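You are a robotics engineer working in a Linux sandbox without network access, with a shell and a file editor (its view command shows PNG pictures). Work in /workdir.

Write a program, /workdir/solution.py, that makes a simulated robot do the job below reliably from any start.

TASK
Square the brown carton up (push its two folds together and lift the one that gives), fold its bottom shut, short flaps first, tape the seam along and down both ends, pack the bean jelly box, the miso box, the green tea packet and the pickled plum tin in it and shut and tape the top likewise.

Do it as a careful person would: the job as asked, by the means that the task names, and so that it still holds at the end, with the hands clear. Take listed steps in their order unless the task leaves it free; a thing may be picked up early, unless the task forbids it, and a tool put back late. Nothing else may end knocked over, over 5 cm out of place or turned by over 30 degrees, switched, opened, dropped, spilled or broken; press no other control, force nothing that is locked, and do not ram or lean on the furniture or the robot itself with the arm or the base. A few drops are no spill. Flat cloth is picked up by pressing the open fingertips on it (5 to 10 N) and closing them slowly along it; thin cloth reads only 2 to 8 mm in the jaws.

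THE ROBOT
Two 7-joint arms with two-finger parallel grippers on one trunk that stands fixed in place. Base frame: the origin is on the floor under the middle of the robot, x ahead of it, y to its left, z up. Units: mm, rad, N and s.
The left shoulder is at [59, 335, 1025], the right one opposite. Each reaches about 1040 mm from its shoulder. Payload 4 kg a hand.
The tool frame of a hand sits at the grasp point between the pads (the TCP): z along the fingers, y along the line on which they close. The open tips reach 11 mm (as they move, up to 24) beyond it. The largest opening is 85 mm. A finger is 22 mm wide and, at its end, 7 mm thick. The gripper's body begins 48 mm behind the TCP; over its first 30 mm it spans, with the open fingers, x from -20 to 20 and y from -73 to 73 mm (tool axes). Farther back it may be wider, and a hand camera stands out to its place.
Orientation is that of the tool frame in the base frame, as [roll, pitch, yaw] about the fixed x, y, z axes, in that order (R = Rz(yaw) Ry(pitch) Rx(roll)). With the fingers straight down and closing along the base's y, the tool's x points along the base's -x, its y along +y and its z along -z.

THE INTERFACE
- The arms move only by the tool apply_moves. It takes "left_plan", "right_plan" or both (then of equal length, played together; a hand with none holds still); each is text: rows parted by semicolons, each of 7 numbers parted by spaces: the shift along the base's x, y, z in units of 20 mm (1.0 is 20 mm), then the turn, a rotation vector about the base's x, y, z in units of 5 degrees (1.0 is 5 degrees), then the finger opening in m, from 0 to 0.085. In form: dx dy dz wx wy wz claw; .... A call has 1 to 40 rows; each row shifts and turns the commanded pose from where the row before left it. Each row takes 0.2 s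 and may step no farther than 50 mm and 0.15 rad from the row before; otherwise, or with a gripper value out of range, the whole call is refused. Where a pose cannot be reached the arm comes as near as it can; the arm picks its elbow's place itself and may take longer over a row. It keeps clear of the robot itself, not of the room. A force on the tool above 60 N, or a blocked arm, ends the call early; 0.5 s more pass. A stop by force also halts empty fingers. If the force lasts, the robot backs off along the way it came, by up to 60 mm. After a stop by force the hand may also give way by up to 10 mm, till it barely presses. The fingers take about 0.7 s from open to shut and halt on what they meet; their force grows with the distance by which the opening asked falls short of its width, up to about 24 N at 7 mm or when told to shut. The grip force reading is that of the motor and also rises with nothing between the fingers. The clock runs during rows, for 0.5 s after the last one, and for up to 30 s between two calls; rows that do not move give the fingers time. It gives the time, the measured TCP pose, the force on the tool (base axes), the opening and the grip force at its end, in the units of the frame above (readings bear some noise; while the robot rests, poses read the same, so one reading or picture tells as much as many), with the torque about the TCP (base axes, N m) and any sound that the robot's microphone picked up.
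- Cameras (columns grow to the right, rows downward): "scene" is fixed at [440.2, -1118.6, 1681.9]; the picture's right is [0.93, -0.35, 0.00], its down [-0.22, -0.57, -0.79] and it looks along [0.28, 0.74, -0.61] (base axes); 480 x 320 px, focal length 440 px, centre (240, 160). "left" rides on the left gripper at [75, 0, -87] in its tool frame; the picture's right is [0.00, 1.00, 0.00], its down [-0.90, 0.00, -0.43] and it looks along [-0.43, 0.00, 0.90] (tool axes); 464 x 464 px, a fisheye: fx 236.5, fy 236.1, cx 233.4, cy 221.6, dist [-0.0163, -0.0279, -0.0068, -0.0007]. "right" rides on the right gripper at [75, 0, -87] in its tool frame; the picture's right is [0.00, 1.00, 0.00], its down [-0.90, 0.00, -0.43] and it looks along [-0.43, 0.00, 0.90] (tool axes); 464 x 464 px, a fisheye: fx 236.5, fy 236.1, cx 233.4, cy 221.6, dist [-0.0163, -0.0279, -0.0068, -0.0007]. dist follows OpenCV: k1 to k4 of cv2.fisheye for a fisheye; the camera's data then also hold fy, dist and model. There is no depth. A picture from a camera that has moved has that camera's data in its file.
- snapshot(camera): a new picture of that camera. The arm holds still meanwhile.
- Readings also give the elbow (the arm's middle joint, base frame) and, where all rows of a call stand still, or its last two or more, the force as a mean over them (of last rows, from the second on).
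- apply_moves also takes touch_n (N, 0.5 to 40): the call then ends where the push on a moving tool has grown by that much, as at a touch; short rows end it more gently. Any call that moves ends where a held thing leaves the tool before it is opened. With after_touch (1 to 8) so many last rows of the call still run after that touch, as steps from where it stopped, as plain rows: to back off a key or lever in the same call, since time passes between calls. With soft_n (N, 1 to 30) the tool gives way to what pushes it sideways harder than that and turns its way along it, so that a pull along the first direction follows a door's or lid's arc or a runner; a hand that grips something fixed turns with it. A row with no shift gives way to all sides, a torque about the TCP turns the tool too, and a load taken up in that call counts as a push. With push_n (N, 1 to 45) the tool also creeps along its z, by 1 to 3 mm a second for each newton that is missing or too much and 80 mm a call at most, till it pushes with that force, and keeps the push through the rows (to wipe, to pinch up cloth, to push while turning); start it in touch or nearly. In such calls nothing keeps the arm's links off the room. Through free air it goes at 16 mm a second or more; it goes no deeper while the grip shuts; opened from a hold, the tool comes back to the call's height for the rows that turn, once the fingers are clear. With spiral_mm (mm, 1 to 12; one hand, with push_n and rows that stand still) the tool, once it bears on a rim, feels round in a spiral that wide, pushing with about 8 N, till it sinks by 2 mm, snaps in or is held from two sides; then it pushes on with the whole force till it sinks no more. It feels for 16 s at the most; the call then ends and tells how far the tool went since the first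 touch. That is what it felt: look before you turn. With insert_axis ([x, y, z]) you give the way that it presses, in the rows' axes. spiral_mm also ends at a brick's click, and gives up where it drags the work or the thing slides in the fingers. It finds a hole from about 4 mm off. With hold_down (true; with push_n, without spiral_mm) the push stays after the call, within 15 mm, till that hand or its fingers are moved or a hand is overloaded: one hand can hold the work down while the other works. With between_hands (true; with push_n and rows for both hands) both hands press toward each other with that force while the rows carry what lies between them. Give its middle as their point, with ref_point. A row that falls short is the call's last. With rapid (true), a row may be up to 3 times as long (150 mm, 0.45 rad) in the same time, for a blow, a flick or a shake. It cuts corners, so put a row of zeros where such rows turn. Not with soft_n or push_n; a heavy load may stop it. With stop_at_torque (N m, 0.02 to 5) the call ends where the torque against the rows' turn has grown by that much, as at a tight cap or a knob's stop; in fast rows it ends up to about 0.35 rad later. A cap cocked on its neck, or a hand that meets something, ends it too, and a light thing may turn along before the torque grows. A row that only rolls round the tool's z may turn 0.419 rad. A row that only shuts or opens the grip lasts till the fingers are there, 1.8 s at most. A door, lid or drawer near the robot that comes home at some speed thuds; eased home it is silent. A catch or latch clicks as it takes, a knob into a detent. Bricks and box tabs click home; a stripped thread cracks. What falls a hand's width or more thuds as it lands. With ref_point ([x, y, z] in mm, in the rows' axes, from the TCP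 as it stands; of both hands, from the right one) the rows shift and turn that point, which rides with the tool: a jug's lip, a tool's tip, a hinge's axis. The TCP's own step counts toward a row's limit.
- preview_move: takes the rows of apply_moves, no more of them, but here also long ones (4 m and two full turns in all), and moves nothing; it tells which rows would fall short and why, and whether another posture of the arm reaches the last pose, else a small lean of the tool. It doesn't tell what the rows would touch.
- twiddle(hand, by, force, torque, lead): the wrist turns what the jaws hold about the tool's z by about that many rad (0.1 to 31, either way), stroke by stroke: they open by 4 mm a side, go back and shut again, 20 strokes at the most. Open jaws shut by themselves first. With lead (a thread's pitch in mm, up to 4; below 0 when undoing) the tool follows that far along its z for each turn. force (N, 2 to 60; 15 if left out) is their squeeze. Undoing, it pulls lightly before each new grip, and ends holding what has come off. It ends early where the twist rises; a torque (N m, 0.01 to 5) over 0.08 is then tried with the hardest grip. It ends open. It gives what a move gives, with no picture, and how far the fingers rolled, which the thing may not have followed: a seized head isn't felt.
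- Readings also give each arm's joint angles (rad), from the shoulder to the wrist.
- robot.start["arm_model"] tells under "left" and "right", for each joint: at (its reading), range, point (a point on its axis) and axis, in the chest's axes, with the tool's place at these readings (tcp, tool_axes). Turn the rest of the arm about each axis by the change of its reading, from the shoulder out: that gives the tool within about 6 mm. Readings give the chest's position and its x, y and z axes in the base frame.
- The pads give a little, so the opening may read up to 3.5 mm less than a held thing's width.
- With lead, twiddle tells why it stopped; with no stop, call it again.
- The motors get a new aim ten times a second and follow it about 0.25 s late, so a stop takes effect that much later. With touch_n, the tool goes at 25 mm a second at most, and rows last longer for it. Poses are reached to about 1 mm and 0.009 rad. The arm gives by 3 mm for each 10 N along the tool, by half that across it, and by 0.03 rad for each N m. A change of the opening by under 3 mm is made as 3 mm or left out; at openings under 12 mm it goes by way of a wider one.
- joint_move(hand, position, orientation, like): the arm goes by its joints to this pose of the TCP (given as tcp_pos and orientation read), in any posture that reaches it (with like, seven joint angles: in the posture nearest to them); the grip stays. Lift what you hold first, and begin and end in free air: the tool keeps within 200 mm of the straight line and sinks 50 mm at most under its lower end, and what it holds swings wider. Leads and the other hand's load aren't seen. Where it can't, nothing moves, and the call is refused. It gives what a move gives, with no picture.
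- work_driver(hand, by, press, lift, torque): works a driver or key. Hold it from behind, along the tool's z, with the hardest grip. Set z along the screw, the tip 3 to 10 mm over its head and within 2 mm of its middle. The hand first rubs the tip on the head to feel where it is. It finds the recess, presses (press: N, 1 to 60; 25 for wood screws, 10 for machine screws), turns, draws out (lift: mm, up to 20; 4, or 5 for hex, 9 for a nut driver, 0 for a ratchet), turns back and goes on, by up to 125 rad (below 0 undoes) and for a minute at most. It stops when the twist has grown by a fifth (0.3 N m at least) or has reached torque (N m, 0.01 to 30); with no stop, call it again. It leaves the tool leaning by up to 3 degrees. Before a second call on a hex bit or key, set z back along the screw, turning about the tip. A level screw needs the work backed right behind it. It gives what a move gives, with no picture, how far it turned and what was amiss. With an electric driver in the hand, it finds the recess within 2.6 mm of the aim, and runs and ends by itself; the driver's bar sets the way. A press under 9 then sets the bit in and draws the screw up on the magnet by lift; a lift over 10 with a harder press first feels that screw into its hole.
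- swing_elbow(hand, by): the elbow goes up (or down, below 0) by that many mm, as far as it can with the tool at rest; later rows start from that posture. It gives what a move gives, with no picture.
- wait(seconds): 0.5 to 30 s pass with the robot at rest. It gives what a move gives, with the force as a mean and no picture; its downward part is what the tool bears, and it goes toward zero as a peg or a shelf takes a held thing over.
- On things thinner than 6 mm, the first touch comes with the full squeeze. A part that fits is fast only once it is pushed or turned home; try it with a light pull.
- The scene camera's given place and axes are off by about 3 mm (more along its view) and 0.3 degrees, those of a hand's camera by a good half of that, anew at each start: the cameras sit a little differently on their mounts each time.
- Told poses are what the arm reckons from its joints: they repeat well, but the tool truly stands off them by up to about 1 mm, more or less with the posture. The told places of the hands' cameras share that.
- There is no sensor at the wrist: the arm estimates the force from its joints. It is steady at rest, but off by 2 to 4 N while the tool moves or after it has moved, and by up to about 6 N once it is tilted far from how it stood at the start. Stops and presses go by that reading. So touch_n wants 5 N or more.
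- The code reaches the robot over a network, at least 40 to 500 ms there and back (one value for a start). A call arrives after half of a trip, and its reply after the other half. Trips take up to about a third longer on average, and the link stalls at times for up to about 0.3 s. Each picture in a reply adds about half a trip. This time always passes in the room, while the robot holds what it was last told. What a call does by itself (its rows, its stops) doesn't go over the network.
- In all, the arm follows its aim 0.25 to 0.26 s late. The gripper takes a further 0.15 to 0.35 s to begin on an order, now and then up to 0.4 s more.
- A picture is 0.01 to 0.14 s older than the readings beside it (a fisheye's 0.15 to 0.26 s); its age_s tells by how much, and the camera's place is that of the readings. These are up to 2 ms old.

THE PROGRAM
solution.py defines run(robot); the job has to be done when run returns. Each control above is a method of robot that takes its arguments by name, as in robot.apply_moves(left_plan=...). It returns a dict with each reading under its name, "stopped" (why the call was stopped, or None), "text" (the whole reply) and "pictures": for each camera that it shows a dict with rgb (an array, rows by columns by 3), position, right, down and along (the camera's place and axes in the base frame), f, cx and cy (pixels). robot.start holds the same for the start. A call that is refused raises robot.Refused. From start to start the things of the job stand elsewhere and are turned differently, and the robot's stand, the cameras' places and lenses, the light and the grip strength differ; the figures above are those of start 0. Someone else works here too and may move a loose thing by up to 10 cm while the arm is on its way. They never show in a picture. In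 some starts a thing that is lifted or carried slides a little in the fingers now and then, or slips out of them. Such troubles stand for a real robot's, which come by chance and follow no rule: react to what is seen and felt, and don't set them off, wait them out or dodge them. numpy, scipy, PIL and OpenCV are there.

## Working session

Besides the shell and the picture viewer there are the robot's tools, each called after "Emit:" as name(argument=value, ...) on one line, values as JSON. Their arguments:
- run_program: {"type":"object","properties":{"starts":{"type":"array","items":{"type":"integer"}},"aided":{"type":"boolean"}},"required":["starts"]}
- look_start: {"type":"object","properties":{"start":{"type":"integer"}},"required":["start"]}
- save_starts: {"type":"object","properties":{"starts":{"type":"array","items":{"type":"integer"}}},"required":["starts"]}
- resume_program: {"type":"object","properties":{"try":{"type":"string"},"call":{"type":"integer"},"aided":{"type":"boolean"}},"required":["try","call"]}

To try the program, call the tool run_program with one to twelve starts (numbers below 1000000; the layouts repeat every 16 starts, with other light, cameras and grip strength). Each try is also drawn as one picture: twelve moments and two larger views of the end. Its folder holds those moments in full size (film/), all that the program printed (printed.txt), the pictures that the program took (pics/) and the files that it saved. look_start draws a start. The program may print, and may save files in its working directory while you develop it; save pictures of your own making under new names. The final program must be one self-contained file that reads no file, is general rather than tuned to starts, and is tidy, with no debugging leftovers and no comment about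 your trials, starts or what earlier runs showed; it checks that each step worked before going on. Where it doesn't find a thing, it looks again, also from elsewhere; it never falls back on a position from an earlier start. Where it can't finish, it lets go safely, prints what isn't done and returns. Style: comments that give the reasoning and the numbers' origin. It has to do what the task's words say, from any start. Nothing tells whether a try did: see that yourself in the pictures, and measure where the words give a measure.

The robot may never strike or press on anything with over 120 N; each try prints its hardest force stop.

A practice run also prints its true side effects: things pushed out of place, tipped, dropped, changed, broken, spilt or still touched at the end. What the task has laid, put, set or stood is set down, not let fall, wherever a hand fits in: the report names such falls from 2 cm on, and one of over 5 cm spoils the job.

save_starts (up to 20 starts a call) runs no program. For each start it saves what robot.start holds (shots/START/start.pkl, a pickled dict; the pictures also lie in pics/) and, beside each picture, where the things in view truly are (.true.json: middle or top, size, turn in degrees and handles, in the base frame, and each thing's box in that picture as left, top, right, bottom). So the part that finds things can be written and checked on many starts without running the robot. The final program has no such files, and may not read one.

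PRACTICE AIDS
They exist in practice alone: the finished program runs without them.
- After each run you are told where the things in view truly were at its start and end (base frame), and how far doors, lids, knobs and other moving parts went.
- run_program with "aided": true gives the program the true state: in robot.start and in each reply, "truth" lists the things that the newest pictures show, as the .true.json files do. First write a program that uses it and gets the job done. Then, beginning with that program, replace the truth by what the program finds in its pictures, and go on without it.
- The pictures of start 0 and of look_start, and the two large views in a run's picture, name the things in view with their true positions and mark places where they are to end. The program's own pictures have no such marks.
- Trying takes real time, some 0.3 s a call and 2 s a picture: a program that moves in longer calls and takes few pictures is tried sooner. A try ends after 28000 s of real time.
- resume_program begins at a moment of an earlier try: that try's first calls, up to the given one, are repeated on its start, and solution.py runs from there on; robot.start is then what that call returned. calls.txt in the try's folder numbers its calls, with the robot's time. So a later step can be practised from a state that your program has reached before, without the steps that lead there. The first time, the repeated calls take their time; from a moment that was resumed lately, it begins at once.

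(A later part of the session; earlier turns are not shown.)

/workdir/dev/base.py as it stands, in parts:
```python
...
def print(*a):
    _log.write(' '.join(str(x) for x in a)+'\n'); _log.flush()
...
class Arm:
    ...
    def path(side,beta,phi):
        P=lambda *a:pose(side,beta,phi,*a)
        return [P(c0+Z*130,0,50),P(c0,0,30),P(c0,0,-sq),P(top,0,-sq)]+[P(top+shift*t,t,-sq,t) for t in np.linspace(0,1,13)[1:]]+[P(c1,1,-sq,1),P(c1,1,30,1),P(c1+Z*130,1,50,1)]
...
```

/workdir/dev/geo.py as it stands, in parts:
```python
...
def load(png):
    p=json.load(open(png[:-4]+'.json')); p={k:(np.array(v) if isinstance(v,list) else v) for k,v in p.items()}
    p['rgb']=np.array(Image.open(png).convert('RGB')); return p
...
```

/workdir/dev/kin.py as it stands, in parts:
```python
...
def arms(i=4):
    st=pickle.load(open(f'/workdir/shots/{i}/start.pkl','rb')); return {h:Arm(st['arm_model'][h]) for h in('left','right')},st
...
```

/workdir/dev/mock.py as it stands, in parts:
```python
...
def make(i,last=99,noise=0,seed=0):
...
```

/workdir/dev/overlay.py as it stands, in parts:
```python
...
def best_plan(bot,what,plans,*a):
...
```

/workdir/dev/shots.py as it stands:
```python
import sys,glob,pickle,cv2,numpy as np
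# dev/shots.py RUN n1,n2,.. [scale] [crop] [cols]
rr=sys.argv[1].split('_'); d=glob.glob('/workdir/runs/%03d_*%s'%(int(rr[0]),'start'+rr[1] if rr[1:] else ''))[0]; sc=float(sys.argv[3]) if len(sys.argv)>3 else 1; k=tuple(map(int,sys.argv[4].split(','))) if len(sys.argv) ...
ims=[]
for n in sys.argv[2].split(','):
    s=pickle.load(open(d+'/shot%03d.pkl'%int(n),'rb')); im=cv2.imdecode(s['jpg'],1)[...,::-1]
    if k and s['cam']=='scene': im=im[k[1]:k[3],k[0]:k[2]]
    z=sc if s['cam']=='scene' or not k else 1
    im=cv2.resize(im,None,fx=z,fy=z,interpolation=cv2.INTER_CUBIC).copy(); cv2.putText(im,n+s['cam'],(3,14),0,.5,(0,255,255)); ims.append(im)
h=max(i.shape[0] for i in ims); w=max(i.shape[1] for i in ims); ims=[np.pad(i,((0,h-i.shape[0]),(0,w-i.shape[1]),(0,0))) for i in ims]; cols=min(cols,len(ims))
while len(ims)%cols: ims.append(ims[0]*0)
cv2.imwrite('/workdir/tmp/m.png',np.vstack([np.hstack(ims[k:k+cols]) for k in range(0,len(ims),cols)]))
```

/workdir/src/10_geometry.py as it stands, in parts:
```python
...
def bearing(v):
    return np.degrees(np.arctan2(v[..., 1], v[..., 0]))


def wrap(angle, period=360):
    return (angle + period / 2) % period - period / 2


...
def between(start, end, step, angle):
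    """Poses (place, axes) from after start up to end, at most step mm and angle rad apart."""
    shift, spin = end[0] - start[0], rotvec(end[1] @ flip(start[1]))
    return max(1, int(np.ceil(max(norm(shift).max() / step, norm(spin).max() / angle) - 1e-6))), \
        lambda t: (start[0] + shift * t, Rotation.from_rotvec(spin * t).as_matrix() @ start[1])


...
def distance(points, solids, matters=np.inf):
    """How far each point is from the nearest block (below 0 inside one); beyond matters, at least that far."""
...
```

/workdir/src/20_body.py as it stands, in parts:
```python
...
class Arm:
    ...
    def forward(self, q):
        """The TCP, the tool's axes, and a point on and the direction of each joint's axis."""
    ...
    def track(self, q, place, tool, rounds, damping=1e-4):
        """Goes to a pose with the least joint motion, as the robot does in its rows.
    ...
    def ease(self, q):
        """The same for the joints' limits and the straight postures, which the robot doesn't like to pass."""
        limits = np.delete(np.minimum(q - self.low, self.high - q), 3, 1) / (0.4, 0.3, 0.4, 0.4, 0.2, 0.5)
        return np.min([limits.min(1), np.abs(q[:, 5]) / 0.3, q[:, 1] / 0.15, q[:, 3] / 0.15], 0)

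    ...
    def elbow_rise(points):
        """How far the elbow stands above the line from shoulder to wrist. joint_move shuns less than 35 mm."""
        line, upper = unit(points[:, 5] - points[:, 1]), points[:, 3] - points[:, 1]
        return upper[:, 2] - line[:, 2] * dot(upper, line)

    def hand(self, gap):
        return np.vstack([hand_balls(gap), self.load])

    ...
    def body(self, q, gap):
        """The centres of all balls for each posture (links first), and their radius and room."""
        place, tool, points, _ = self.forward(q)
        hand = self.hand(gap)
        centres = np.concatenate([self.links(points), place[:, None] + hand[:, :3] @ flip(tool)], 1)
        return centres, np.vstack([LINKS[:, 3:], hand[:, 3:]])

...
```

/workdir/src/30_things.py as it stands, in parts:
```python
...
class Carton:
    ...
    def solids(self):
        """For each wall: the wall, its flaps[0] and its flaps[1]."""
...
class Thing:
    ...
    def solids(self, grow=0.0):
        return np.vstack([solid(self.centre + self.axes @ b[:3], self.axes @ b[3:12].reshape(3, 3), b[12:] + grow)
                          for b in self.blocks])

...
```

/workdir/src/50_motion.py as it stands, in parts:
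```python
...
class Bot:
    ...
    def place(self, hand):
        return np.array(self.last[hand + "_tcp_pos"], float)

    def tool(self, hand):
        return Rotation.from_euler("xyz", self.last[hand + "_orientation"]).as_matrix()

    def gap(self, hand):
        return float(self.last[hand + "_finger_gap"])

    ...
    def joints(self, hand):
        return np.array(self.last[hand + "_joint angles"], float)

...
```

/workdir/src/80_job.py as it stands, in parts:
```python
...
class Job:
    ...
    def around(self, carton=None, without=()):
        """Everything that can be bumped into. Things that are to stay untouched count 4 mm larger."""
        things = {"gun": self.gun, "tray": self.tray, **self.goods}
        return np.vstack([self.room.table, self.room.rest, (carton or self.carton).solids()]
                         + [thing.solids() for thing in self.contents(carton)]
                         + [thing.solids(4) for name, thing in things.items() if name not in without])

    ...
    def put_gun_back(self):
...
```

```bash
cd /workdir; for r in 023_start4 025_start4; do echo "## $r"; cat runs/$r/log.txt | cut -c1-200 | tail -40; done
```

```text
## 023_start4
226.0 L [ 693.5  152.1 1030.7] err [ -3.1   1.5 -21.1] 1.3deg F [-1.3 -1.1  0.2] gap 53.1 0.1 el [ 387  329 1290] 
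   ## left gone carton [577.0, -26.0, 866.0] yaw -103 tilt 90 gun [608.0, -222.0, 1019.0] yaw 83 tilt 88 lebofl=90.5 lewa=91.2 ribofl=90.5 babofl=90.4 frbofl=90.4
228.6 R [ 616.2 -231.5 1063.4] err [-1.3 -1.  -1.6] 0.3deg F [-0.9 -1.  -2.9] gap 22.1 25.0 el [ 320 -629 1162] 
   ## 110 carton [577.0, -26.0, 866.0] yaw -103 tilt 90 gun [613.0, -193.0, 1020.0] yaw 83 tilt 88 lebofl=90.5 lewa=91.2 ribofl=90.5 babofl=90.4 frbofl=90.4
[-0.2, 0.42, 0.13]
230.4 R [ 622.9 -202.3 1063.4] err [-0.4 -0.4 -2.7] 0.3deg F [-2.8 -1.2 -3.2] gap 22.1 25.1 el [ 349 -600 1168] heard: snap
   ## 140 carton [577.0, -26.0, 866.0] yaw -103 tilt 90 gun [621.0, -163.0, 1020.0] yaw 83 tilt 88 lebofl=90.5 lewa=91.2 ribofl=90.5 babofl=90.4 frbofl=90.4
[-0.4, 0.5, 0.28]
232.2 R [ 629.7 -173.  1063.4] err [ 0.1 -0.7 -2.3] 0.3deg F [-1.7 -1.4 -3.3] gap 22.1 25.2 el [ 374 -569 1171] 
   ## 170 carton [577.0, -26.0, 866.0] yaw -103 tilt 90 gun [628.0, -134.0, 1019.0] yaw 83 tilt 88 lebofl=90.5 ribofl=90.5 lewa=91.2 babofl=90.4 frbofl=90.4
[-0.36, 0.51, 0.25]
234.0 R [ 636.4 -143.8 1063.4] err [ 0.5 -1.5 -2. ] 0.4deg F [-1.2 -0.4 -3.6] gap 22.1 25.0 el [ 392 -539 1175] 
   ## 200 carton [577.0, -26.0, 866.0] yaw -103 tilt 90 gun [635.0, -106.0, 1020.0] yaw 83 tilt 88 ribofl=90.5 lebofl=90.5 lewa=91.2 babofl=90.4 frbofl=90.4
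[-0.32, 0.6, 0.11]
235.9 R [ 643.2 -114.6 1063.4] err [ 0.8 -1.7 -1.9] 0.4deg F [-1.7 -0.7 -3.3] gap 22.1 24.8 el [ 409 -509 1177] 
   ## 230 carton [577.0, -26.0, 866.0] yaw -103 tilt 90 gun [642.0, -77.0, 1020.0] yaw 83 tilt 88 ribofl=90.5 lebofl=90.5 babofl=90.4 lewa=91.2 frbofl=90.4
[-0.39, 0.46, 0.14]
## 025_start4
== 0 find the things  call 0  t=0
room [500.3 586.4 740. ] -1.0
 plan look 1.00 0s ['l az-172 ln14']
FAILED 0 find the things KeyError('left_joint angles')  line 1604, in t_survey
    b.begin(best_plan(b,'look',(plan_look(b,h,tg,solids,85,(300,420),(home-50,home+50),(0,n)) for n in(20,45,65))),solids); snap(self,h)
                                                                                                                            ~~~~^^^^^^^^
  File "solution.py", line 1533, in snap
    q={h:b.joints(h) for h in HANDS},gap={h:b.gap(h) for h in HANDS},carton=self.carton and dict(self.carton.__dict__),grip=getattr(self,'grip',None)))
         ~~~~~~~~^^^
  File "solution.py", line 657, in joints
    return np.array(self.last[hand + "_joint angles"], float)
                    ~~~~~~~~~^^^^^^^^^^^^^^^^^^^^^^^^
KeyError: 'left_joint angles'
```

```bash
cd /workdir; sed -n 150,172p runs/048_start1/calls.txt | cut -c1-260; ls runs/048_start1/film; ls runs/048_start1/ | grep shot | tail -8 | tr '\n' ' '; for s in 2 13; do echo "#### $s"; awk -v a=8 -v b=10 '/^== [0-9]/{on=($2>=a&&$2<=b)} on' runs/048_start$s/log.txt | cut -c1-200 | grep -v "joints of"; done
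```

```text
150 381.3 s apply_moves
151 384.8 s apply_moves
152 384.9 s snapshot
153 389.0 s apply_moves
154 391.2 s apply_moves
155 391.3 s snapshot
156 394.6 s joint_move
157 398.2 s joint_move
158 401.2 s joint_move
159 404.3 s joint_move
160 407.5 s joint_move
161 410.3 s apply_moves
162 412.1 s apply_moves
163 413.5 s apply_moves
164 416.7 s apply_moves
165 418.6 s apply_moves
166 421.8 s joint_move
167 425.0 s joint_move
168 428.3 s joint_move
169 428.4 s snapshot
170 428.7 s snapshot
00_0s.png
01_26s.png
02_53s.png
03_83s.png
04_104s.png
05_137s.png
06_161s.png
07_209s.png
08_257s.png
09_298s.png
10_369s.png
11_429s.png
shot129.pkl shot135.pkl shot140.pkl shot145.pkl shot153.pkl shot156.pkl shot170.pkl shot171.pkl #### 2
== 8 tape the bottom  call 136  t=361
 plan tape the seam =1.00 1.00 3s ['r az-153 ln58', 'l az99 ln48']
   grip: gun centre in tool [ 34.2 -17.2  37. ] expected [ 37.4 -18.   30. ] yaw/tilt 97.0 97 gap 22.1
   pivoted by -8.5
 plan tape the seam =1.00 1.00 4s ['r az-164 ln56', 'l az101 ln48']
   grip: gun centre in tool [ 33.8 -17.2  36.5] expected [ 32.6 -18.   35.2] yaw/tilt 150.0 89 gap 22.1
  145   398 stick+on  R e[0 0 5] F[ 1 -2  5] g22 L e[ 0 -1 13] F[-1  4 18] g64 heard: rip, rip, rip, ripheard: rip, rip
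  146   401 make way  R e[0 0 5] F[ 0 -2  5] g22 L e[0 0 0] F[-1  2  1] g0 heard: rip
  147   403 brace     R e[0 0 5] F[ 1 -2  3] g22 L e[ 0  0 12] F[-5  5 16] g0 
  149   415 along+off R e[-3  2 -1] F[-4  3 -6] g22 L e[ 2 -2 12] F[-2  2 16] g0 heard: rip, rip, rip, rip, rip
  150   419 cut       R e[-1  1  0] F[-1  1 -4] g22 L e[ 2 -1 12] F[-2  2 16] g0 
      ## babofl=90.3 lebofl=90 frbofl=90.2 ribofl=90 lewa=88.4 off [ 2 -2 -1] [0 1 1]
  152   424 leave     R e[0 1 0] F[-1 -1 -5] g22 L e[ 2 -1 12] F[-2  2 16] g0 
  153   426 let go    R e[0 1 0] F[-1 -1 -4] g22 L e[-1  0  0] F[ 0  1 -1] g0 
== 9 put the tape gun back  call 153  t=426
   grip: gun centre in tool [ 34.7 -16.8  37. ] expected [ 32.6 -18.   35.2] yaw/tilt -44.0 88 gap 22.1
 plan put the tape gun back =1.00 1.00 1s ['r az-180 ln47']
  162   454           R e[ 1 -1  4] F[ 2 -1  3] g22 
== 10 turn the carton on its end  call 164  t=460
 plan turn the carton =1.00 1.00 1s ['r az-98 ln43', 'l az92 ln51']
   carton off by [ -63.2 -185.4  -49.1] 90.4 deg lewa=88.4 babofl=90.2 letofl=-1.4 lebofl=89.9 frbofl=90.2 ribofl=89.9 frtofl=8.9
 PLAN FAIL turn the carton ['-5.00>-4.98', '-5.01', 'reach', 'reach', '-5.02', '-5.00>-4.97', 'reach', 'reach']
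      why: -4.98 r near4 [-7 33 14] s0 ; -2.43 apart set17 [-7 -3 19]-[   0    0 -165]
      why: -5.01 r near4 [  7 -33  14] s0 ; -2.49 apart turn6 [7 3 8]-[   0    0 -165] ; 0.40 r ease set17[ 0.2  1.  -0.3  1.3  0.3  0.8 -2.9]
      why: left reach 0 ; right reach 288 start0 0 b[  0   0 -64] s17
      why: left reach 0 ; right reach 276 start0 0 b[ 7  3 19] s0
      why: -5.02 r near4 [ -7 -33  14] s0 ; -2.35 apart set17 [-7 -3 19]-[   0    0 -165]
      why: -4.97 r near4 [  7 -33  14] s0 ; -2.39 apart set17 [-7 -3 19]-[   0    0 -165] ; 0.10 r ease set17[-0.3  0.9 -0.6  1.7  0.7  0.7 -3. ]
FAILED 10 turn the carton on its end Trouble('no way to turn the carton') 
#### 13
== 8 tape the bottom  call 128  t=361
 plan tape the seam =1.00 1.00 2s ['r az-145 ln61', 'l az100 ln68']
   grip: gun centre in tool [ 41.4 -16.8  31.8] expected [ 37.9 -18.   29.5] yaw/tilt 21.0 93 gap 22.0
  135   386 stick+on  R e[0 0 8] F[-1  0  4] g22 L e[ 0 -1 13] F[ 1  1 23] g63 heard: rip, rip, rip, rip, ripheard: rip
  136   390 make way  R e[0 0 8] F[-2  0  4] g22 L e[1 0 0] F[0 0 1] g0 
  137   392 brace     R e[0 0 8] F[-1  0  4] g22 L e[ 0  0 13] F[-2  2 21] g0 
  139   404 along+off R e[-5  2 -3] F[-6  2 -4] g22 L e[ 1  0 13] F[ 0  0 20] g0 heard: rip, rip, rip, rip, rip, ripheard: rip
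  140   408 cut       R e[ 0 -1  0] F[-2  0 -2] g22 L e[ 1  0 13] F[ 0  0 20] g0 
      ## babofl=90.3 lebofl=90 frbofl=90.3 ribofl=90 lewa=87.9 batofl=1.5 off [ 2 -1  0] [0 0 0]
  142   412 leave     R e[1 0 0] F[-2  0 -3] g22 L e[ 1  0 13] F[ 0  2 20] g0 
  143   414 let go    R e[1 0 1] F[-2  0 -2] g22 L e[ 1  1 -1] F[1 0 0] g0 
== 9 put the tape gun back  call 143  t=414
   grip: gun centre in tool [ 42.1 -16.8  30.5] expected [ 37.9 -18.   29.5] yaw/tilt -27.0 92 gap 22.0
 plan put the tape gun back =1.00 1.00 1s ['r az-135 ln37']
== 10 turn the carton on its end  call 155  t=448
 plan turn the carton =1.00 reach reach 1.00 2s ['r az-86 ln57', 'l az99 ln35']
   carton not seen
  166   470 take      R e[0 0 0] F[-2  0  0] g61 L e[0 0 0] F[1 1 0] g0 
  167   477 turn      R e[ 0  0 -1] F[ 3  1 -1] g61 L e[ 0  1 -1] F[0 0 0] g0 
  168   480 set       R e[0 0 0] F[ 2  4 -1] g61 L e[1 2 0] F[0 0 0] g0 
   carton not seen
```

```bash
cd /workdir; tail -45 runs/023_start4/solution.py; head -12 runs/023_start4/log.txt | cut -c1-200; for r in 021 022 024; do echo "## $r"; grep -n -B3 -A1 snap runs/${r}_*/log.txt | cut -c1-220; done
```

```text
        W[h]=pick(b,h,[path(side,be,sense*ph) for be in(45,) for ph in(-75,-60,-45,-30,-15)]); setup(b,h,W[h])
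    l,r=W['left'],W['right']
    b.go(left=(*l[1],gap),right=(*r[1],gap),step=25); b.go(left=l[2],right=r[2],step=5)
    b.go(left=l[3:-3],right=r[3:-3],step=15); b.show('turned','scene')
    b.go(left=l[-3],right=r[-3],step=5); b.show('down'); b.go(left=l[-2:],right=r[-2:],step=15); b.show('off','scene')
def box_frame(b):
    T=b.T; l,r=A(*T['brown carton left wall']['centre']),A(*T['brown carton right wall']['centre'])
    u=unit((l-r)*A(1,1,0)); return (l+r)/2,u,np.cross(u,Z)
def flap_pose(H,out,phi,r,lean,xs,off=0):
    "closed tip on the outer face of a flap hinged at H (inner face), folded inward by phi"
    c,s=cs(phi); pt=H+r*(Z*c-out*s)+(3.2+off)*(out*c+Z*s)
    z=-Z*cs(lean)[0]-out*cs(lean)[1]; R=framex(z,xs); n=out*c+Z*s
    inw=unit(-out-z*(z@-out)); w=abs(R[:,0]@inw)*11+abs(R[:,1]@inw)*7.3
    return pt-z*23.5-inw*w*np.clip((n@-inw)*4,-1,1),R
def long_flaps(b,c,u,v,top,g=50):
    def on(out,along,phi,r): 
        H=c+out*75+u*along; H[2]=top; k,s=cs(phi); return H+r*(Z*k-out*s)+3.2*(out*k+Z*s)
    def lp(phi,rho,cam,off=np.zeros(3),out=-v):
        R0=frame(-Z*cs(35)[0]-u*cs(35)[1],out); R=rot(np.cross(Z,out),rho)@R0
        low=R[:,0]*-np.sign(R[2,0]); p=on(out,65,phi,50)+off-R[:,2]*reach(g)-R[:,1]*g/2-low*11
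        return p,frame(R[:,2],R[:,1]*cam),g
    def rp(phi,roll,off=np.zeros(3),out=v):
        z=-Z*cs(58)[0]+u*cs(58)[1]; R=frame(z,out); low=R[:,0]*-np.sign(R[2,0]); wy,wx=(7.3,11) if roll%180==0 else (11,7.3)
        return on(out,15,phi,58)+off-z*23.5+out*wy-low*wx,R@rot(Z,roll),0
    PH=(0,15,30,45,60,75,85,90)
    l=pick(b,'left',[[lp(0,20,k,Z*90-v*20),lp(0,20,k,-v*15)]+[lp(a,20*min(1,(90-a)/30),k) for a in PH]+[lp(90,0,k,-Z*7)] for k in(1,-1)]); setup(b,'left',l)
    r=pick(b,'right',[[rp(0,k,Z*60+v*10-u*60),rp(0,k,v*15)]+[rp(min(90,a*1.1),k) for a in PH]+[rp(90,k,-Z*3)] for k in(0,90,180,270)]); setup(b,'right',r)
    b.go(left=l[1],right=r[1],step=15); b.go(left=l[2:6],right=r[2:6],step=8); b.show(45); b.go(left=l[6:],right=r[6:],step=8); b.show('shut','scene')
    p,R=r[-1][:2]; b.go(right=[(p+Z*30,R),(p+Z*100-u*150,R)]); b.wait(1); print(b.F('left')); b.show('held','scene')
def take_gun(b,a=90,U=-45):
    t=b.T['red tape gun']; G=rot(Z,t['yaw']); O=A(*t['centre']); grip=gun_grip(a,U); p,R=O+G@grip[0],G@grip[1]
    setup(b,'right',[(p+Z*180,R),(p,R)]); b.gun=True
    b.go(right=[(p+Z*40,R,55)]); b.go(right=(p,R),step=10); b.go(right=[(None,None,0)]*3); b.show('grip','right')
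    b.go(right=[(p+Z*30,R),(p+Z*220,R)],step=10); b.show('lifted','right'); return grip
def true_grip(b):
    t=b.T['red tape gun']; G=rot(Z,t['yaw'])@rot(Y,t['tilt']); return G.T@(b.pos('right')-A(*t['centre'])),G.T@b.R('right')
def run(robot):
    b=Bot(robot); b.gun=True
    grip=(A(-56.7,-17.6,-7.5),gun_grip(57)[1])
    c=A(652,-43,0); u=unit(A(.225,.974,0)); top=920.5; E=c-u*113.2+Z*top
    def on(x,pre,lean): return gun_tool(grip,E+u*x+Z*(12-pre),u,lean)
    b.cmd['right']=on(80,-60,-60)
    p=b.pos('left'); b.go(left=[(p+Z*40,None),(p+Z*90+u*130,None)],step=10); b.show('left gone','left')
    for x in (110,140,170,200,230):
        b.go(right=on(x,-60,-60),step=6); b.show(x,'left'); print(b.last['right_wrist_torque'])
226.0 L [ 693.5  152.1 1030.7] err [ -3.1   1.5 -21.1] 1.3deg F [-1.3 -1.1  0.2] gap 53.1 0.1 el [ 387  329 1290] 
   ## left gone carton [577.0, -26.0, 866.0] yaw -103 tilt 90 gun [608.0, -222.0, 1019.0] yaw 83 tilt 88 lebofl=90.5 lewa=91.2 ribofl=90.5 babofl=90.4 frbofl=90.4
228.6 R [ 616.2 -231.5 1063.4] err [-1.3 -1.  -1.6] 0.3deg F [-0.9 -1.  -2.9] gap 22.1 25.0 el [ 320 -629 1162] 
   ## 110 carton [577.0, -26.0, 866.0] yaw -103 tilt 90 gun [613.0, -193.0, 1020.0] yaw 83 tilt 88 lebofl=90.5 lewa=91.2 ribofl=90.5 babofl=90.4 frbofl=90.4
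[-0.2, 0.42, 0.13]
230.4 R [ 622.9 -202.3 1063.4] err [-0.4 -0.4 -2.7] 0.3deg F [-2.8 -1.2 -3.2] gap 22.1 25.1 el [ 349 -600 1168] heard: snap
   ## 140 carton [577.0, -26.0, 866.0] yaw -103 tilt 90 gun [621.0, -163.0, 1020.0] yaw 83 tilt 88 lebofl=90.5 lewa=91.2 ribofl=90.5 babofl=90.4 frbofl=90.4
[-0.4, 0.5, 0.28]
232.2 R [ 629.7 -173.  1063.4] err [ 0.1 -0.7 -2.3] 0.3deg F [-1.7 -1.4 -3.3] gap 22.1 25.2 el [ 374 -569 1171] 
   ## 170 carton [577.0, -26.0, 866.0] yaw -103 tilt 90 gun [628.0, -134.0, 1019.0] yaw 83 tilt 88 lebofl=90.5 ribofl=90.5 lewa=91.2 babofl=90.4 frbofl=90.4
[-0.36, 0.51, 0.25]
234.0 R [ 636.4 -143.8 1063.4] err [ 0.5 -1.5 -2. ] 0.4deg F [-1.2 -0.4 -3.6] gap 22.1 25.0 el [ 392 -539 1175] 
## 021
## 022
## 024
```

```bash
cd /workdir; python3 dev/shots.py 48_1 145,153,156,170,171 1.3 - 3
```

```text
(no output)
```

View /workdir/tmp/m.png

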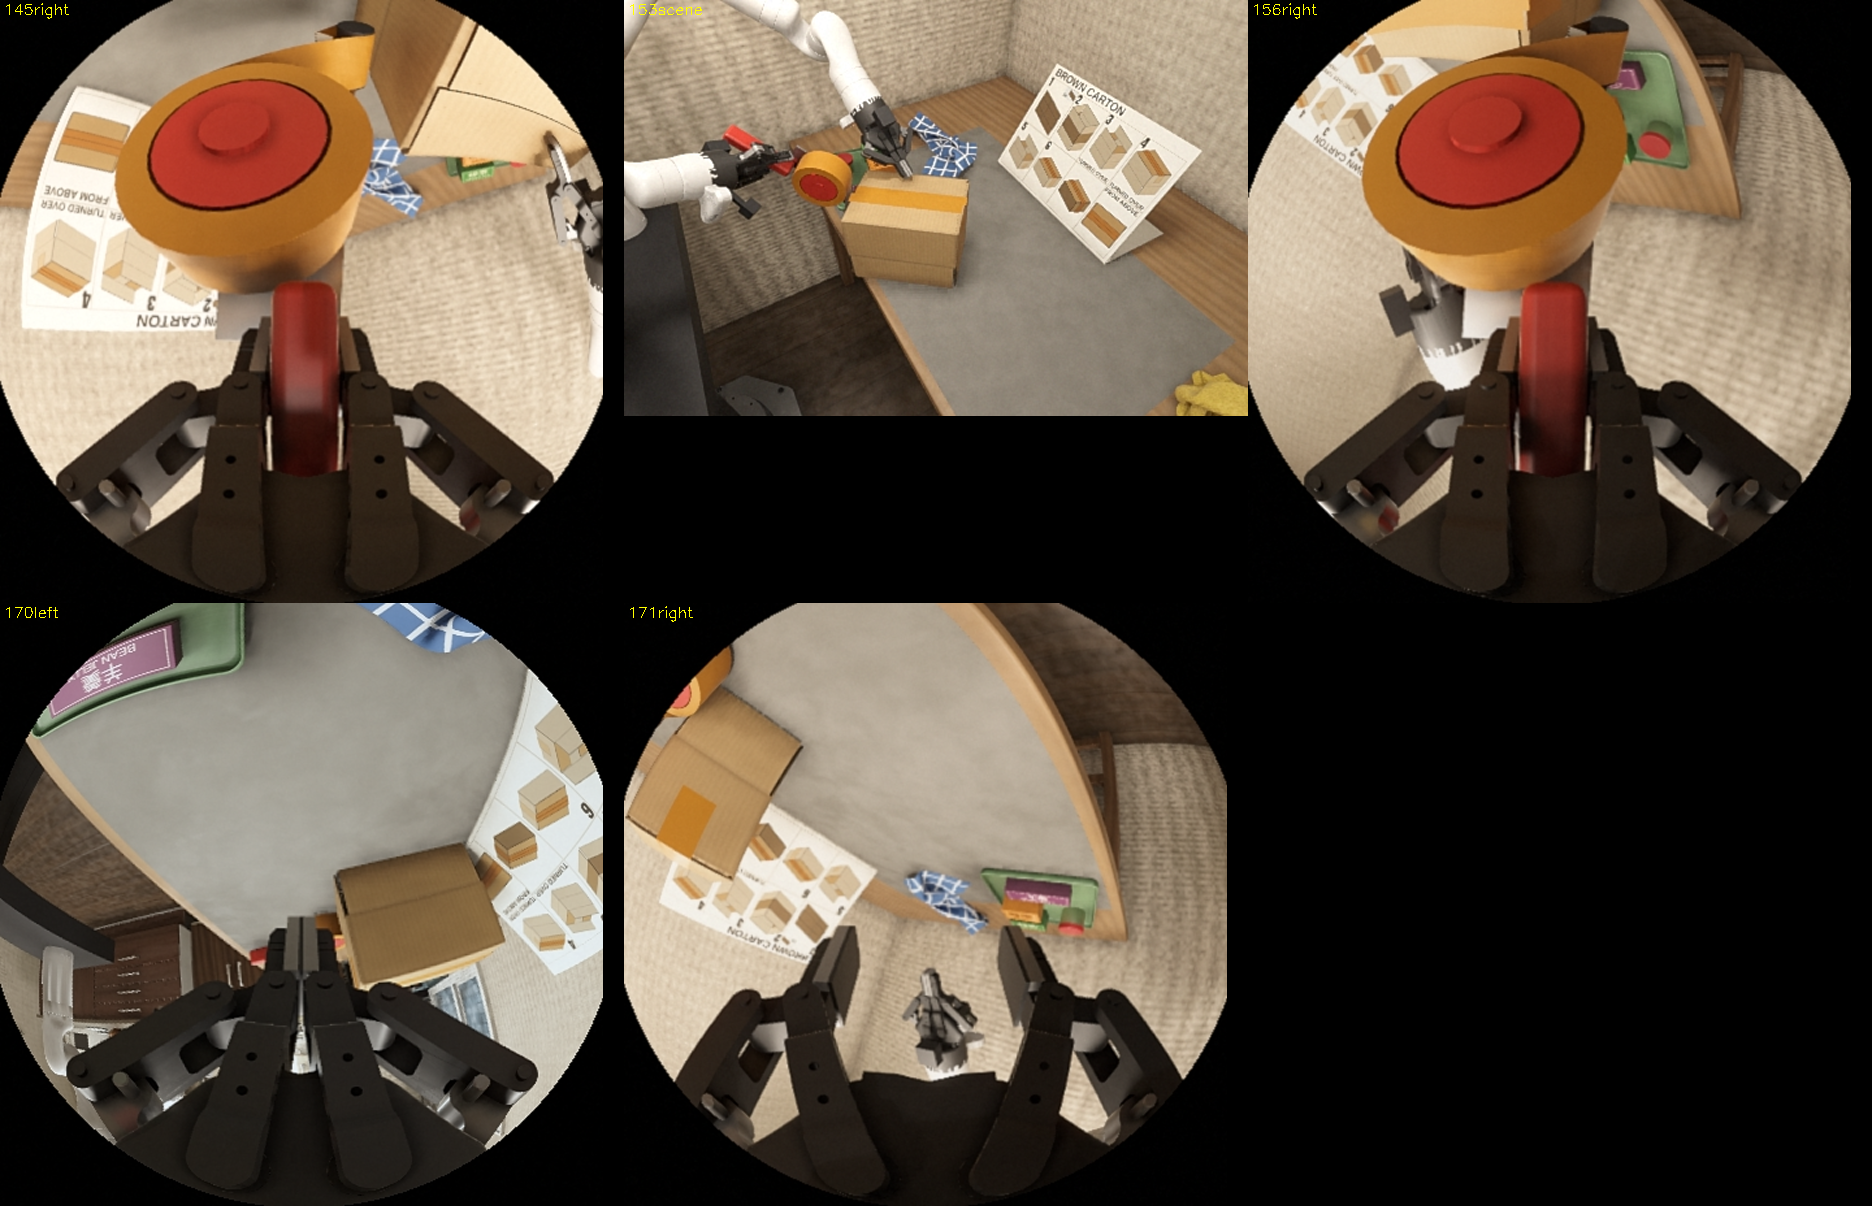

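```bash
cd /workdir; cat > dev/load.py <<'E'
import sys,glob,pickle,os; sys.path.insert(0,'/workdir/dev'); os.environ['OMP_NUM_THREADS']=os.environ['OPENBLAS_NUM_THREADS']='1'
import numpy as np, build, mock, cv2
from scipy.spatial.transform import Rotation as Rot
def rundir(r):
    rr=r.split('_'); return glob.glob('/workdir/runs/%03d_*%s'%(int(rr[0]),'start'+rr[1] if rr[1:] else ''))[0]
def job_at(run,k,shot=None):
    """G, job at state k of a run, on a mock robot whose joints are those of a shot"""
    d=rundir(run); i=int(d.split('start')[-1])%16; G,r=mock.make(i); _,s,keep=pickle.load(open(d+'/state%02d.pkl'%k,'rb')); r.start.update(keep)
    job=G['Job'](r); b=job.bot; b.job=job; job.shots=[]; b.T={}; G['restore'](job,s); job.stepname='x'
    for h in G['HANDS']:
        r.arm[h]=b.arms[h]; t=b.told[h]; r.cmd[h]=(t.place,t.tool); r.g[h]=t.gap
        if shot: r.q[h]=pickle.load(open(d+'/shot%03d.pkl'%shot,'rb'))['q'][h]
    b.last={**b.last,**r.out()}; return G,job
E
cat > tmp/t1.py <<'E'
import sys; sys.path.insert(0,'dev'); from load import *
G,job=job_at('48_1',9,156); b=job.bot; globals().update({k:v for k,v in G.items() if not k.startswith('__')})
R=b.robot; jm=R.joint_move; S=job.around(without=['gun'])
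def j(hand,position,orientation,like):
    q0=R.q[hand]; arm=b.arms[hand]; q=np.linspace(q0,like,15); c,s=arm.body(q,b.gap(hand)); cl=(distance(c,job.carton.solids())-s[:,0]).min(1)
    p,t=arm.forward(q)[:2]; n,f=between((p[0],t[0]),(p[-1],t[-1]),1,1); H=arm.hand(b.gap(hand))
    cl2=[(distance(f(u)[0]+H[:,:3]@f(u)[1].T,job.carton.solids())-H[:,3]).min() for u in np.linspace(0,1,15)]
    print(hand,np.round(q0,2).tolist(),np.round(like,2).tolist(),np.round(position),'joint-lin',cl.min().round(),'cart-lin',np.round(min(cl2))); return jm(hand,position,orientation,like)
R.joint_move=j
job.put_gun_back(); print('\n'.join(G['LOG'])); print(job.carton.centre,job.gun.centre)
E
python3 tmp/t1.py
```

```text
left [-0.04, 0.65, -0.34, 1.29, -0.73, 0.99, -1.61] [-0.29, 0.2, -0.46, 1.65, -0.75, 1.01, -1.16] [ 511.   83. 1148.] joint-lin 121.0 cart-lin 121.0
right [1.71, 1.38, 2.5, 2.09, -1.8, 1.68, -1.67] [1.23, 1.18, 1.96, 2.01, -1.63, 1.42, -0.86] [ 588. -172.  980.] joint-lin -9.0 cart-lin -8.0
right [1.23, 1.18, 1.96, 2.01, -1.63, 1.42, -0.86] [0.74, 0.98, 1.43, 1.92, -1.47, 1.16, -0.06] [ 601. -334.  871.] joint-lin 3.0 cart-lin 3.0
right [0.74, 0.98, 1.43, 1.92, -1.47, 1.16, -0.06] [0.26, 0.78, 0.9, 1.83, -1.3, 0.89, 0.75] [ 607. -420.  842.] joint-lin 75.0 cart-lin 75.0
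right [0.26, 0.78, 0.9, 1.83, -1.3, 0.89, 0.75] [-0.22, 0.58, 0.36, 1.75, -1.13, 0.63, 1.56] [ 648. -500.  917.] joint-lin 149.0 cart-lin 149.0
 plan put the tape gun back =1.00 1.00 1s ['r az-169 ln35']
[ 623.8 -100.9  866.4] [ 692. -473.  769.]
```

```bash
cd /workdir; for d in runs/048_*; do awk -v d=${d#runs/048_} '/^== [0-9]/{st=$2} /^ +[0-9]+ +[0-9]+ /{tag=$3} /joints of/{k=st" "$3; if(!(k in s)){s[k]=1; print d,st,tag,$0}} /   jm|REFUSED|no route/{print d,st,$0}' $d/log.txt; done | sed 's/  */ /g; s/joints of//' | cut -c1-190; tail -8 runs/048_start5/log.txt | cut -c1-300
```

```text
start0 4 REFUSED joint_move it found no way there; nothing moved right [-0.83, 1.1, -1.07, 1.59, -0.44, 1.13, 2.33] [-0.76, 1.11, -0.71, 1.87, -1.32, 1.22, 2.06]
start0 8 along+off  right off plan by 1.03 [1.79, 0.45, 0.79, 2.23, -1.21, -0.55, -1.73] [2.15, 1.2, 1.79, 2.23, -1.86, 0.49, -1.35]
start0 20 along+off  right off plan by 2.52 [0.57, 0.85, -0.93, 2.37, 2.15, 1.62, 1.49] [2.13, 1.31, 1.59, 2.42, 0.62, -0.62, 2.31]
start1 4 REFUSED joint_move it found no way there; nothing moved right [-0.88, 1.13, -1.16, 1.69, -0.36, 1.13, 2.31] [-0.81, 1.13, -0.76, 1.95, -1.26, 1.21, 2.08]
start1 8 along+off  right off plan by 1.02 [1.72, 1.86, 2.54, 2.31, -2.0, 1.61, -1.62] [2.14, 1.17, 1.76, 2.31, -2.22, 0.59, -0.96]
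start10 3 let  left off plan by 0.36 [-0.44, 0.09, 0.26, 2.15, -0.7, 0.82, -1.5] [-0.77, 0.1, -0.1, 2.14, -0.66, 0.8, -1.54]
start13 8 along+off  right off plan by 1.04 [1.7, 1.89, 2.58, 1.54, -2.04, 1.34, -2.23] [2.02, 1.26, 1.54, 1.55, -1.32, 0.37, -2.07]
start13 20 along+off  right off plan by 1.43 [1.46, 0.84, 0.19, 1.59, -1.3, -0.68, -1.47] [2.04, 1.47, 1.62, 1.61, -1.67, 0.46, -1.95]
start13 21 REFUSED joint_move it found no way there; nothing moved right [0.48, 0.15, 0.52, 1.44, -1.42, -0.93, -0.17] [0.36, 0.59, 0.15, 1.1, -0.8, -0.08, 0.21]
start2 8 along+off  right off plan by 1.36 [1.7, 1.89, 2.73, 2.17, -1.72, 1.74, -1.77] [2.26, 1.11, 1.75, 2.18, -1.38, 0.38, -1.76]
start4 8 along+off  right off plan by 2.49 [0.62, 0.5, -0.75, 2.22, -1.03, -1.08, -1.48] [2.15, 1.15, 1.74, 2.26, -2.2, 0.63, -0.93]
start4 20 along+off  right off plan by 2.42 [0.7, 0.85, -0.87, 2.26, -0.94, -1.51, -1.54] [2.21, 1.34, 1.54, 2.31, -2.53, 0.57, -0.82]
start5 5 REFUSED joint_move it found no way there; nothing moved left [0.11, 0.21, -0.35, 1.38, -0.38, 1.13, -1.27] [0.68, 0.77, -0.25, 0.69, 0.31, 1.69, -1.55]
start5 5 REFUSED joint_move it found no way there; nothing moved right [-0.11, 0.62, -0.84, 1.08, 0.46, 1.61, 1.75] [-0.0, 0.67, -0.46, 0.93, 0.21, 1.55, 1.16]
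start5 8 along+off  right off plan by 2.63 [0.66, 0.57, -0.81, 2.22, -1.2, -1.35, -1.53] [2.18, 1.32, 1.82, 2.26, -1.95, 0.54, -1.34]
start5 11 REFUSED joint_move it found no way there; nothing moved right [-0.57, 0.56, -0.25, 1.69, 2.22, -1.29, -1.89] [-0.41, 0.87, -0.06, 1.96, 1.36, -1.68, -1.69]
start9 5 REFUSED joint_move it found no way there; nothing moved left [0.13, 0.76, -1.04, 2.0, 1.43, 0.33, -1.58] [0.23, 0.65, -0.96, 1.6, 1.35, 0.51, -1.04]
start9 5 REFUSED joint_move it found no way there; nothing moved right [-0.17, 0.61, -0.86, 1.07, 0.44, 1.63, 1.73] [-0.14, 0.52, -1.08, 0.85, 0.52, 1.79, 1.71]
== 20 tape the top  call 327  t=851
 plan tape the seam =1.00 1.00 2s ['r az-147 ln62', 'l az97 ln47']
   grip: gun centre in tool [ 40.9 -18.2  23.9] expected [ 41.6 -18.   24. ] yaw/tilt 133.0 90 gap 21.8
  336   881 stick+on  R e[ 0 -2  6] F[ 4 -2  6] g22 L e[ 2  0 14] F[-1  3 18] g64 heard: rip, rip, rip, rip, ripheard: rip
  337   884 make way  R e[ 0 -1  6] F[ 3 -2  6] g22 L e[ 0  0 -1] F[ 0 -1 -3] g0 
  338   886 brace     R e[ 0 -1  6] F[ 4 -2  5] g22 L e[ 0  0 14] F[-5  4 18] g0 
  339   896 along+off R e[ 40 -41  64] F[ 2 -2  4] g22 L e[ 0  0 14] F[-5  4 18] g0 right hand out of reach, approached as far as the arm can: row 38 (row 38: the arm would meet the robot's body; short by 5.0 mm an
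FAILED 20 tape the top Trouble('a move was stopped: out of reach') 
```

```bash
cd /workdir; ls runs/048_start5 | grep shot | tail -3; cat > tmp/t2.py <<'E'
import sys; sys.path.insert(0,'dev'); from load import *
G,job=job_at(sys.argv[1],int(sys.argv[2]),int(sys.argv[3])); b=job.bot; globals().update({k:v for k,v in G.items() if not k.startswith('__')})
S=job.around(without=['gun']); p=best_plan(b,'t',[(plan_tape,job.carton,job.grip,job.holding,S)]); arm=b.arms['right']; i=p.best['right']; W=p.ways['right']
print(job.carton.centre,bearing(job.carton.axes[:,0]),'actual q',np.round(b.joints('right'),2).tolist(),'plan',np.round(p.joints['right'][0],2).tolist())
rng=np.random.default_rng(0); q=rng.uniform(arm.low,arm.high,(3000,7)); q[:,1]=abs(q[:,1]); q[:,3]=abs(q[:,3])
q,e,pts=arm.track(q,W[0].place[i],W[0].tool[i],40,1e-3); q=wrap(q,2*np.pi); ok=(e<1)&(arm.ease(q)>.3)&(arm.elbow_rise(pts)>30)&(q[:,5]>0); q=q[ok]; pts=pts[ok]
o=np.argsort(pts[:,3,1])[::max(1,len(q)//14)]; q=q[o]; P=[];E=[]
for w in W:
    q,e,pts=arm.track(q,w.place[i],w.tool[i],4); P.append(q); E.append(pts[:,3])
P=np.array(P);E=np.array(E); k=max(j for j,s in enumerate(p.stages) if s=='off'); k1=p.stages.index('brace')
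f=lambda a:np.round(a,2).tolist()
for j in range(P.shape[1]): print(E[0,j].round(),E[k1,j].round(),E[k,j].round(),f(P[0,j]),f(P[k,j]),'min q6 %.2f'%np.abs(P[:,j,5]).min())
E
python3 tmp/t2.py 48_5 20 $(ls runs/048_start5 | grep shot | tail -1 | cut -c5-7)
```

```text
shot322.pkl
shot327.pkl
shot334.pkl
[ 604.5 -121.3  792.3] -44.58572626757367 actual q [0.24, 0.96, 0.99, 1.46, 1.28, -1.54, 1.83] plan [0.25, 0.99, 1.03, 1.46, 1.25, -1.57, 1.82]
[ 320. -646. 1123.] [ 244. -542. 1338.] [ 178.  -93. 1352.] [-0.85, 1.35, -1.55, 1.41, 0.84, 0.62, -2.73] [1.13, 0.68, -0.16, 2.37, -0.92, -1.27, -2.04] min q6 0.07
[ 313. -628. 1181.] [ 241. -533. 1346.] [ 224. -108. 1342.] [-0.84, 1.21, -1.32, 1.41, 0.4, 0.51, -2.42] [0.96, 0.72, -0.4, 2.36, -0.93, -1.39, -1.94] min q6 0.04
[ 312. -609. 1215.] [ 240. -530. 1349.] [ 262. -120. 1328.] [-0.81, 1.12, -1.17, 1.41, 0.06, 0.48, -2.17] [0.83, 0.77, -0.58, 2.36, -0.94, -1.5, -1.87] min q6 0.04
[ 312. -583. 1247.] [ 238. -526. 1352.] [ 300. -131. 1307.] [-0.76, 1.03, -0.99, 1.41, -0.31, 0.5, -1.89] [0.72, 0.85, -0.75, 2.35, -0.93, -1.62, -1.78] min q6 0.04
[ 316. -549. 1277.] [ 236. -519. 1357.] [ 333. -140. 1282.] [-0.69, 0.94, -0.79, 1.42, -0.66, 0.57, -1.64] [0.63, 0.92, -0.89, 2.35, -0.91, -1.73, -1.7] min q6 0.06
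[ 320. -521. 1295.] [ 232. -505. 1367.] [ 355. -146. 1262.] [-0.61, 0.88, -0.62, 1.42, -0.87, 0.64, -1.5] [0.58, 0.98, -0.99, 2.35, -0.89, -1.8, -1.64] min q6 0.11
[ 324. -501. 1304.] [ 223. -464. 1389.] [ 165.  -89. 1353.] [-0.56, 0.85, -0.51, 1.42, -0.98, 0.7, -1.44] [1.18, 0.68, -0.09, 2.37, -4.06, 1.23, 1.08] min q6 0.21
[ 331. -469. 1316.] [ 215. -406. 1408.] [ 151.  -85. 1354.] [-0.45, 0.81, -0.31, 1.43, -1.14, 0.8, -1.36] [1.23, 0.67, -0.02, 2.37, -4.05, 1.19, 1.05] min q6 0.37
[ 345. -411. 1323.] [ 213. -347. 1416.] [ 105.  -69. 1352.] [-0.26, 0.78, 0.04, 1.44, -1.36, 0.98, -1.28] [1.42, 0.68, 0.23, 2.37, -4.01, 1.07, 0.94] min q6 0.45
[ 366. -346. 1313.] [ 216. -288. 1413.] [  11.  -36. 1322.] [-0.03, 0.81, 0.44, 1.45, -1.57, 1.2, -1.26] [1.76, 0.78, 0.71, 2.39, -3.85, 0.83, 0.65] min q6 0.46
[ 385. -296. 1289.] [ 225. -229. 1398.] [ -91.    3. 1233.] [0.13, 0.88, 0.75, 1.46, -1.73, 1.39, -1.27] [2.02, 1.04, 1.18, 2.4, -3.39, 0.61, 0.05] min q6 0.35
[ 400. -262. 1263.] [ 240. -169. 1370.] [-137.   24. 1139.] [0.22, 0.96, 0.96, 1.46, -1.85, 1.53, -1.31] [2.11, 1.28, 1.44, 2.4, -2.89, 0.6, -0.56] min q6 0.41
[ 418. -229. 1221.] [ 272.  -99. 1305.] [-149.   35. 1012.] [0.3, 1.07, 1.2, 1.46, -2.0, 1.69, -1.37] [2.12, 1.59, 1.72, 2.4, -2.44, 0.78, -1.15] min q6 0.75
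[ 434. -208. 1175.] [ 308.  -59. 1230.] [-110.   30.  887.] [0.34, 1.19, 1.4, 1.47, -2.16, 1.84, -1.46] [2.05, 1.89, 2.01, 2.4, -2.21, 1.07, -1.53] min q6 1.02
[ 446. -199. 1129.] [ 341.  -47. 1160.] [-38.  12. 799.] [0.36, 1.31, 1.58, 1.47, -2.33, 1.96, -1.57] [1.9, 2.13, 2.33, 2.39, -2.13, 1.37, -1.77] min q6 1.32
```

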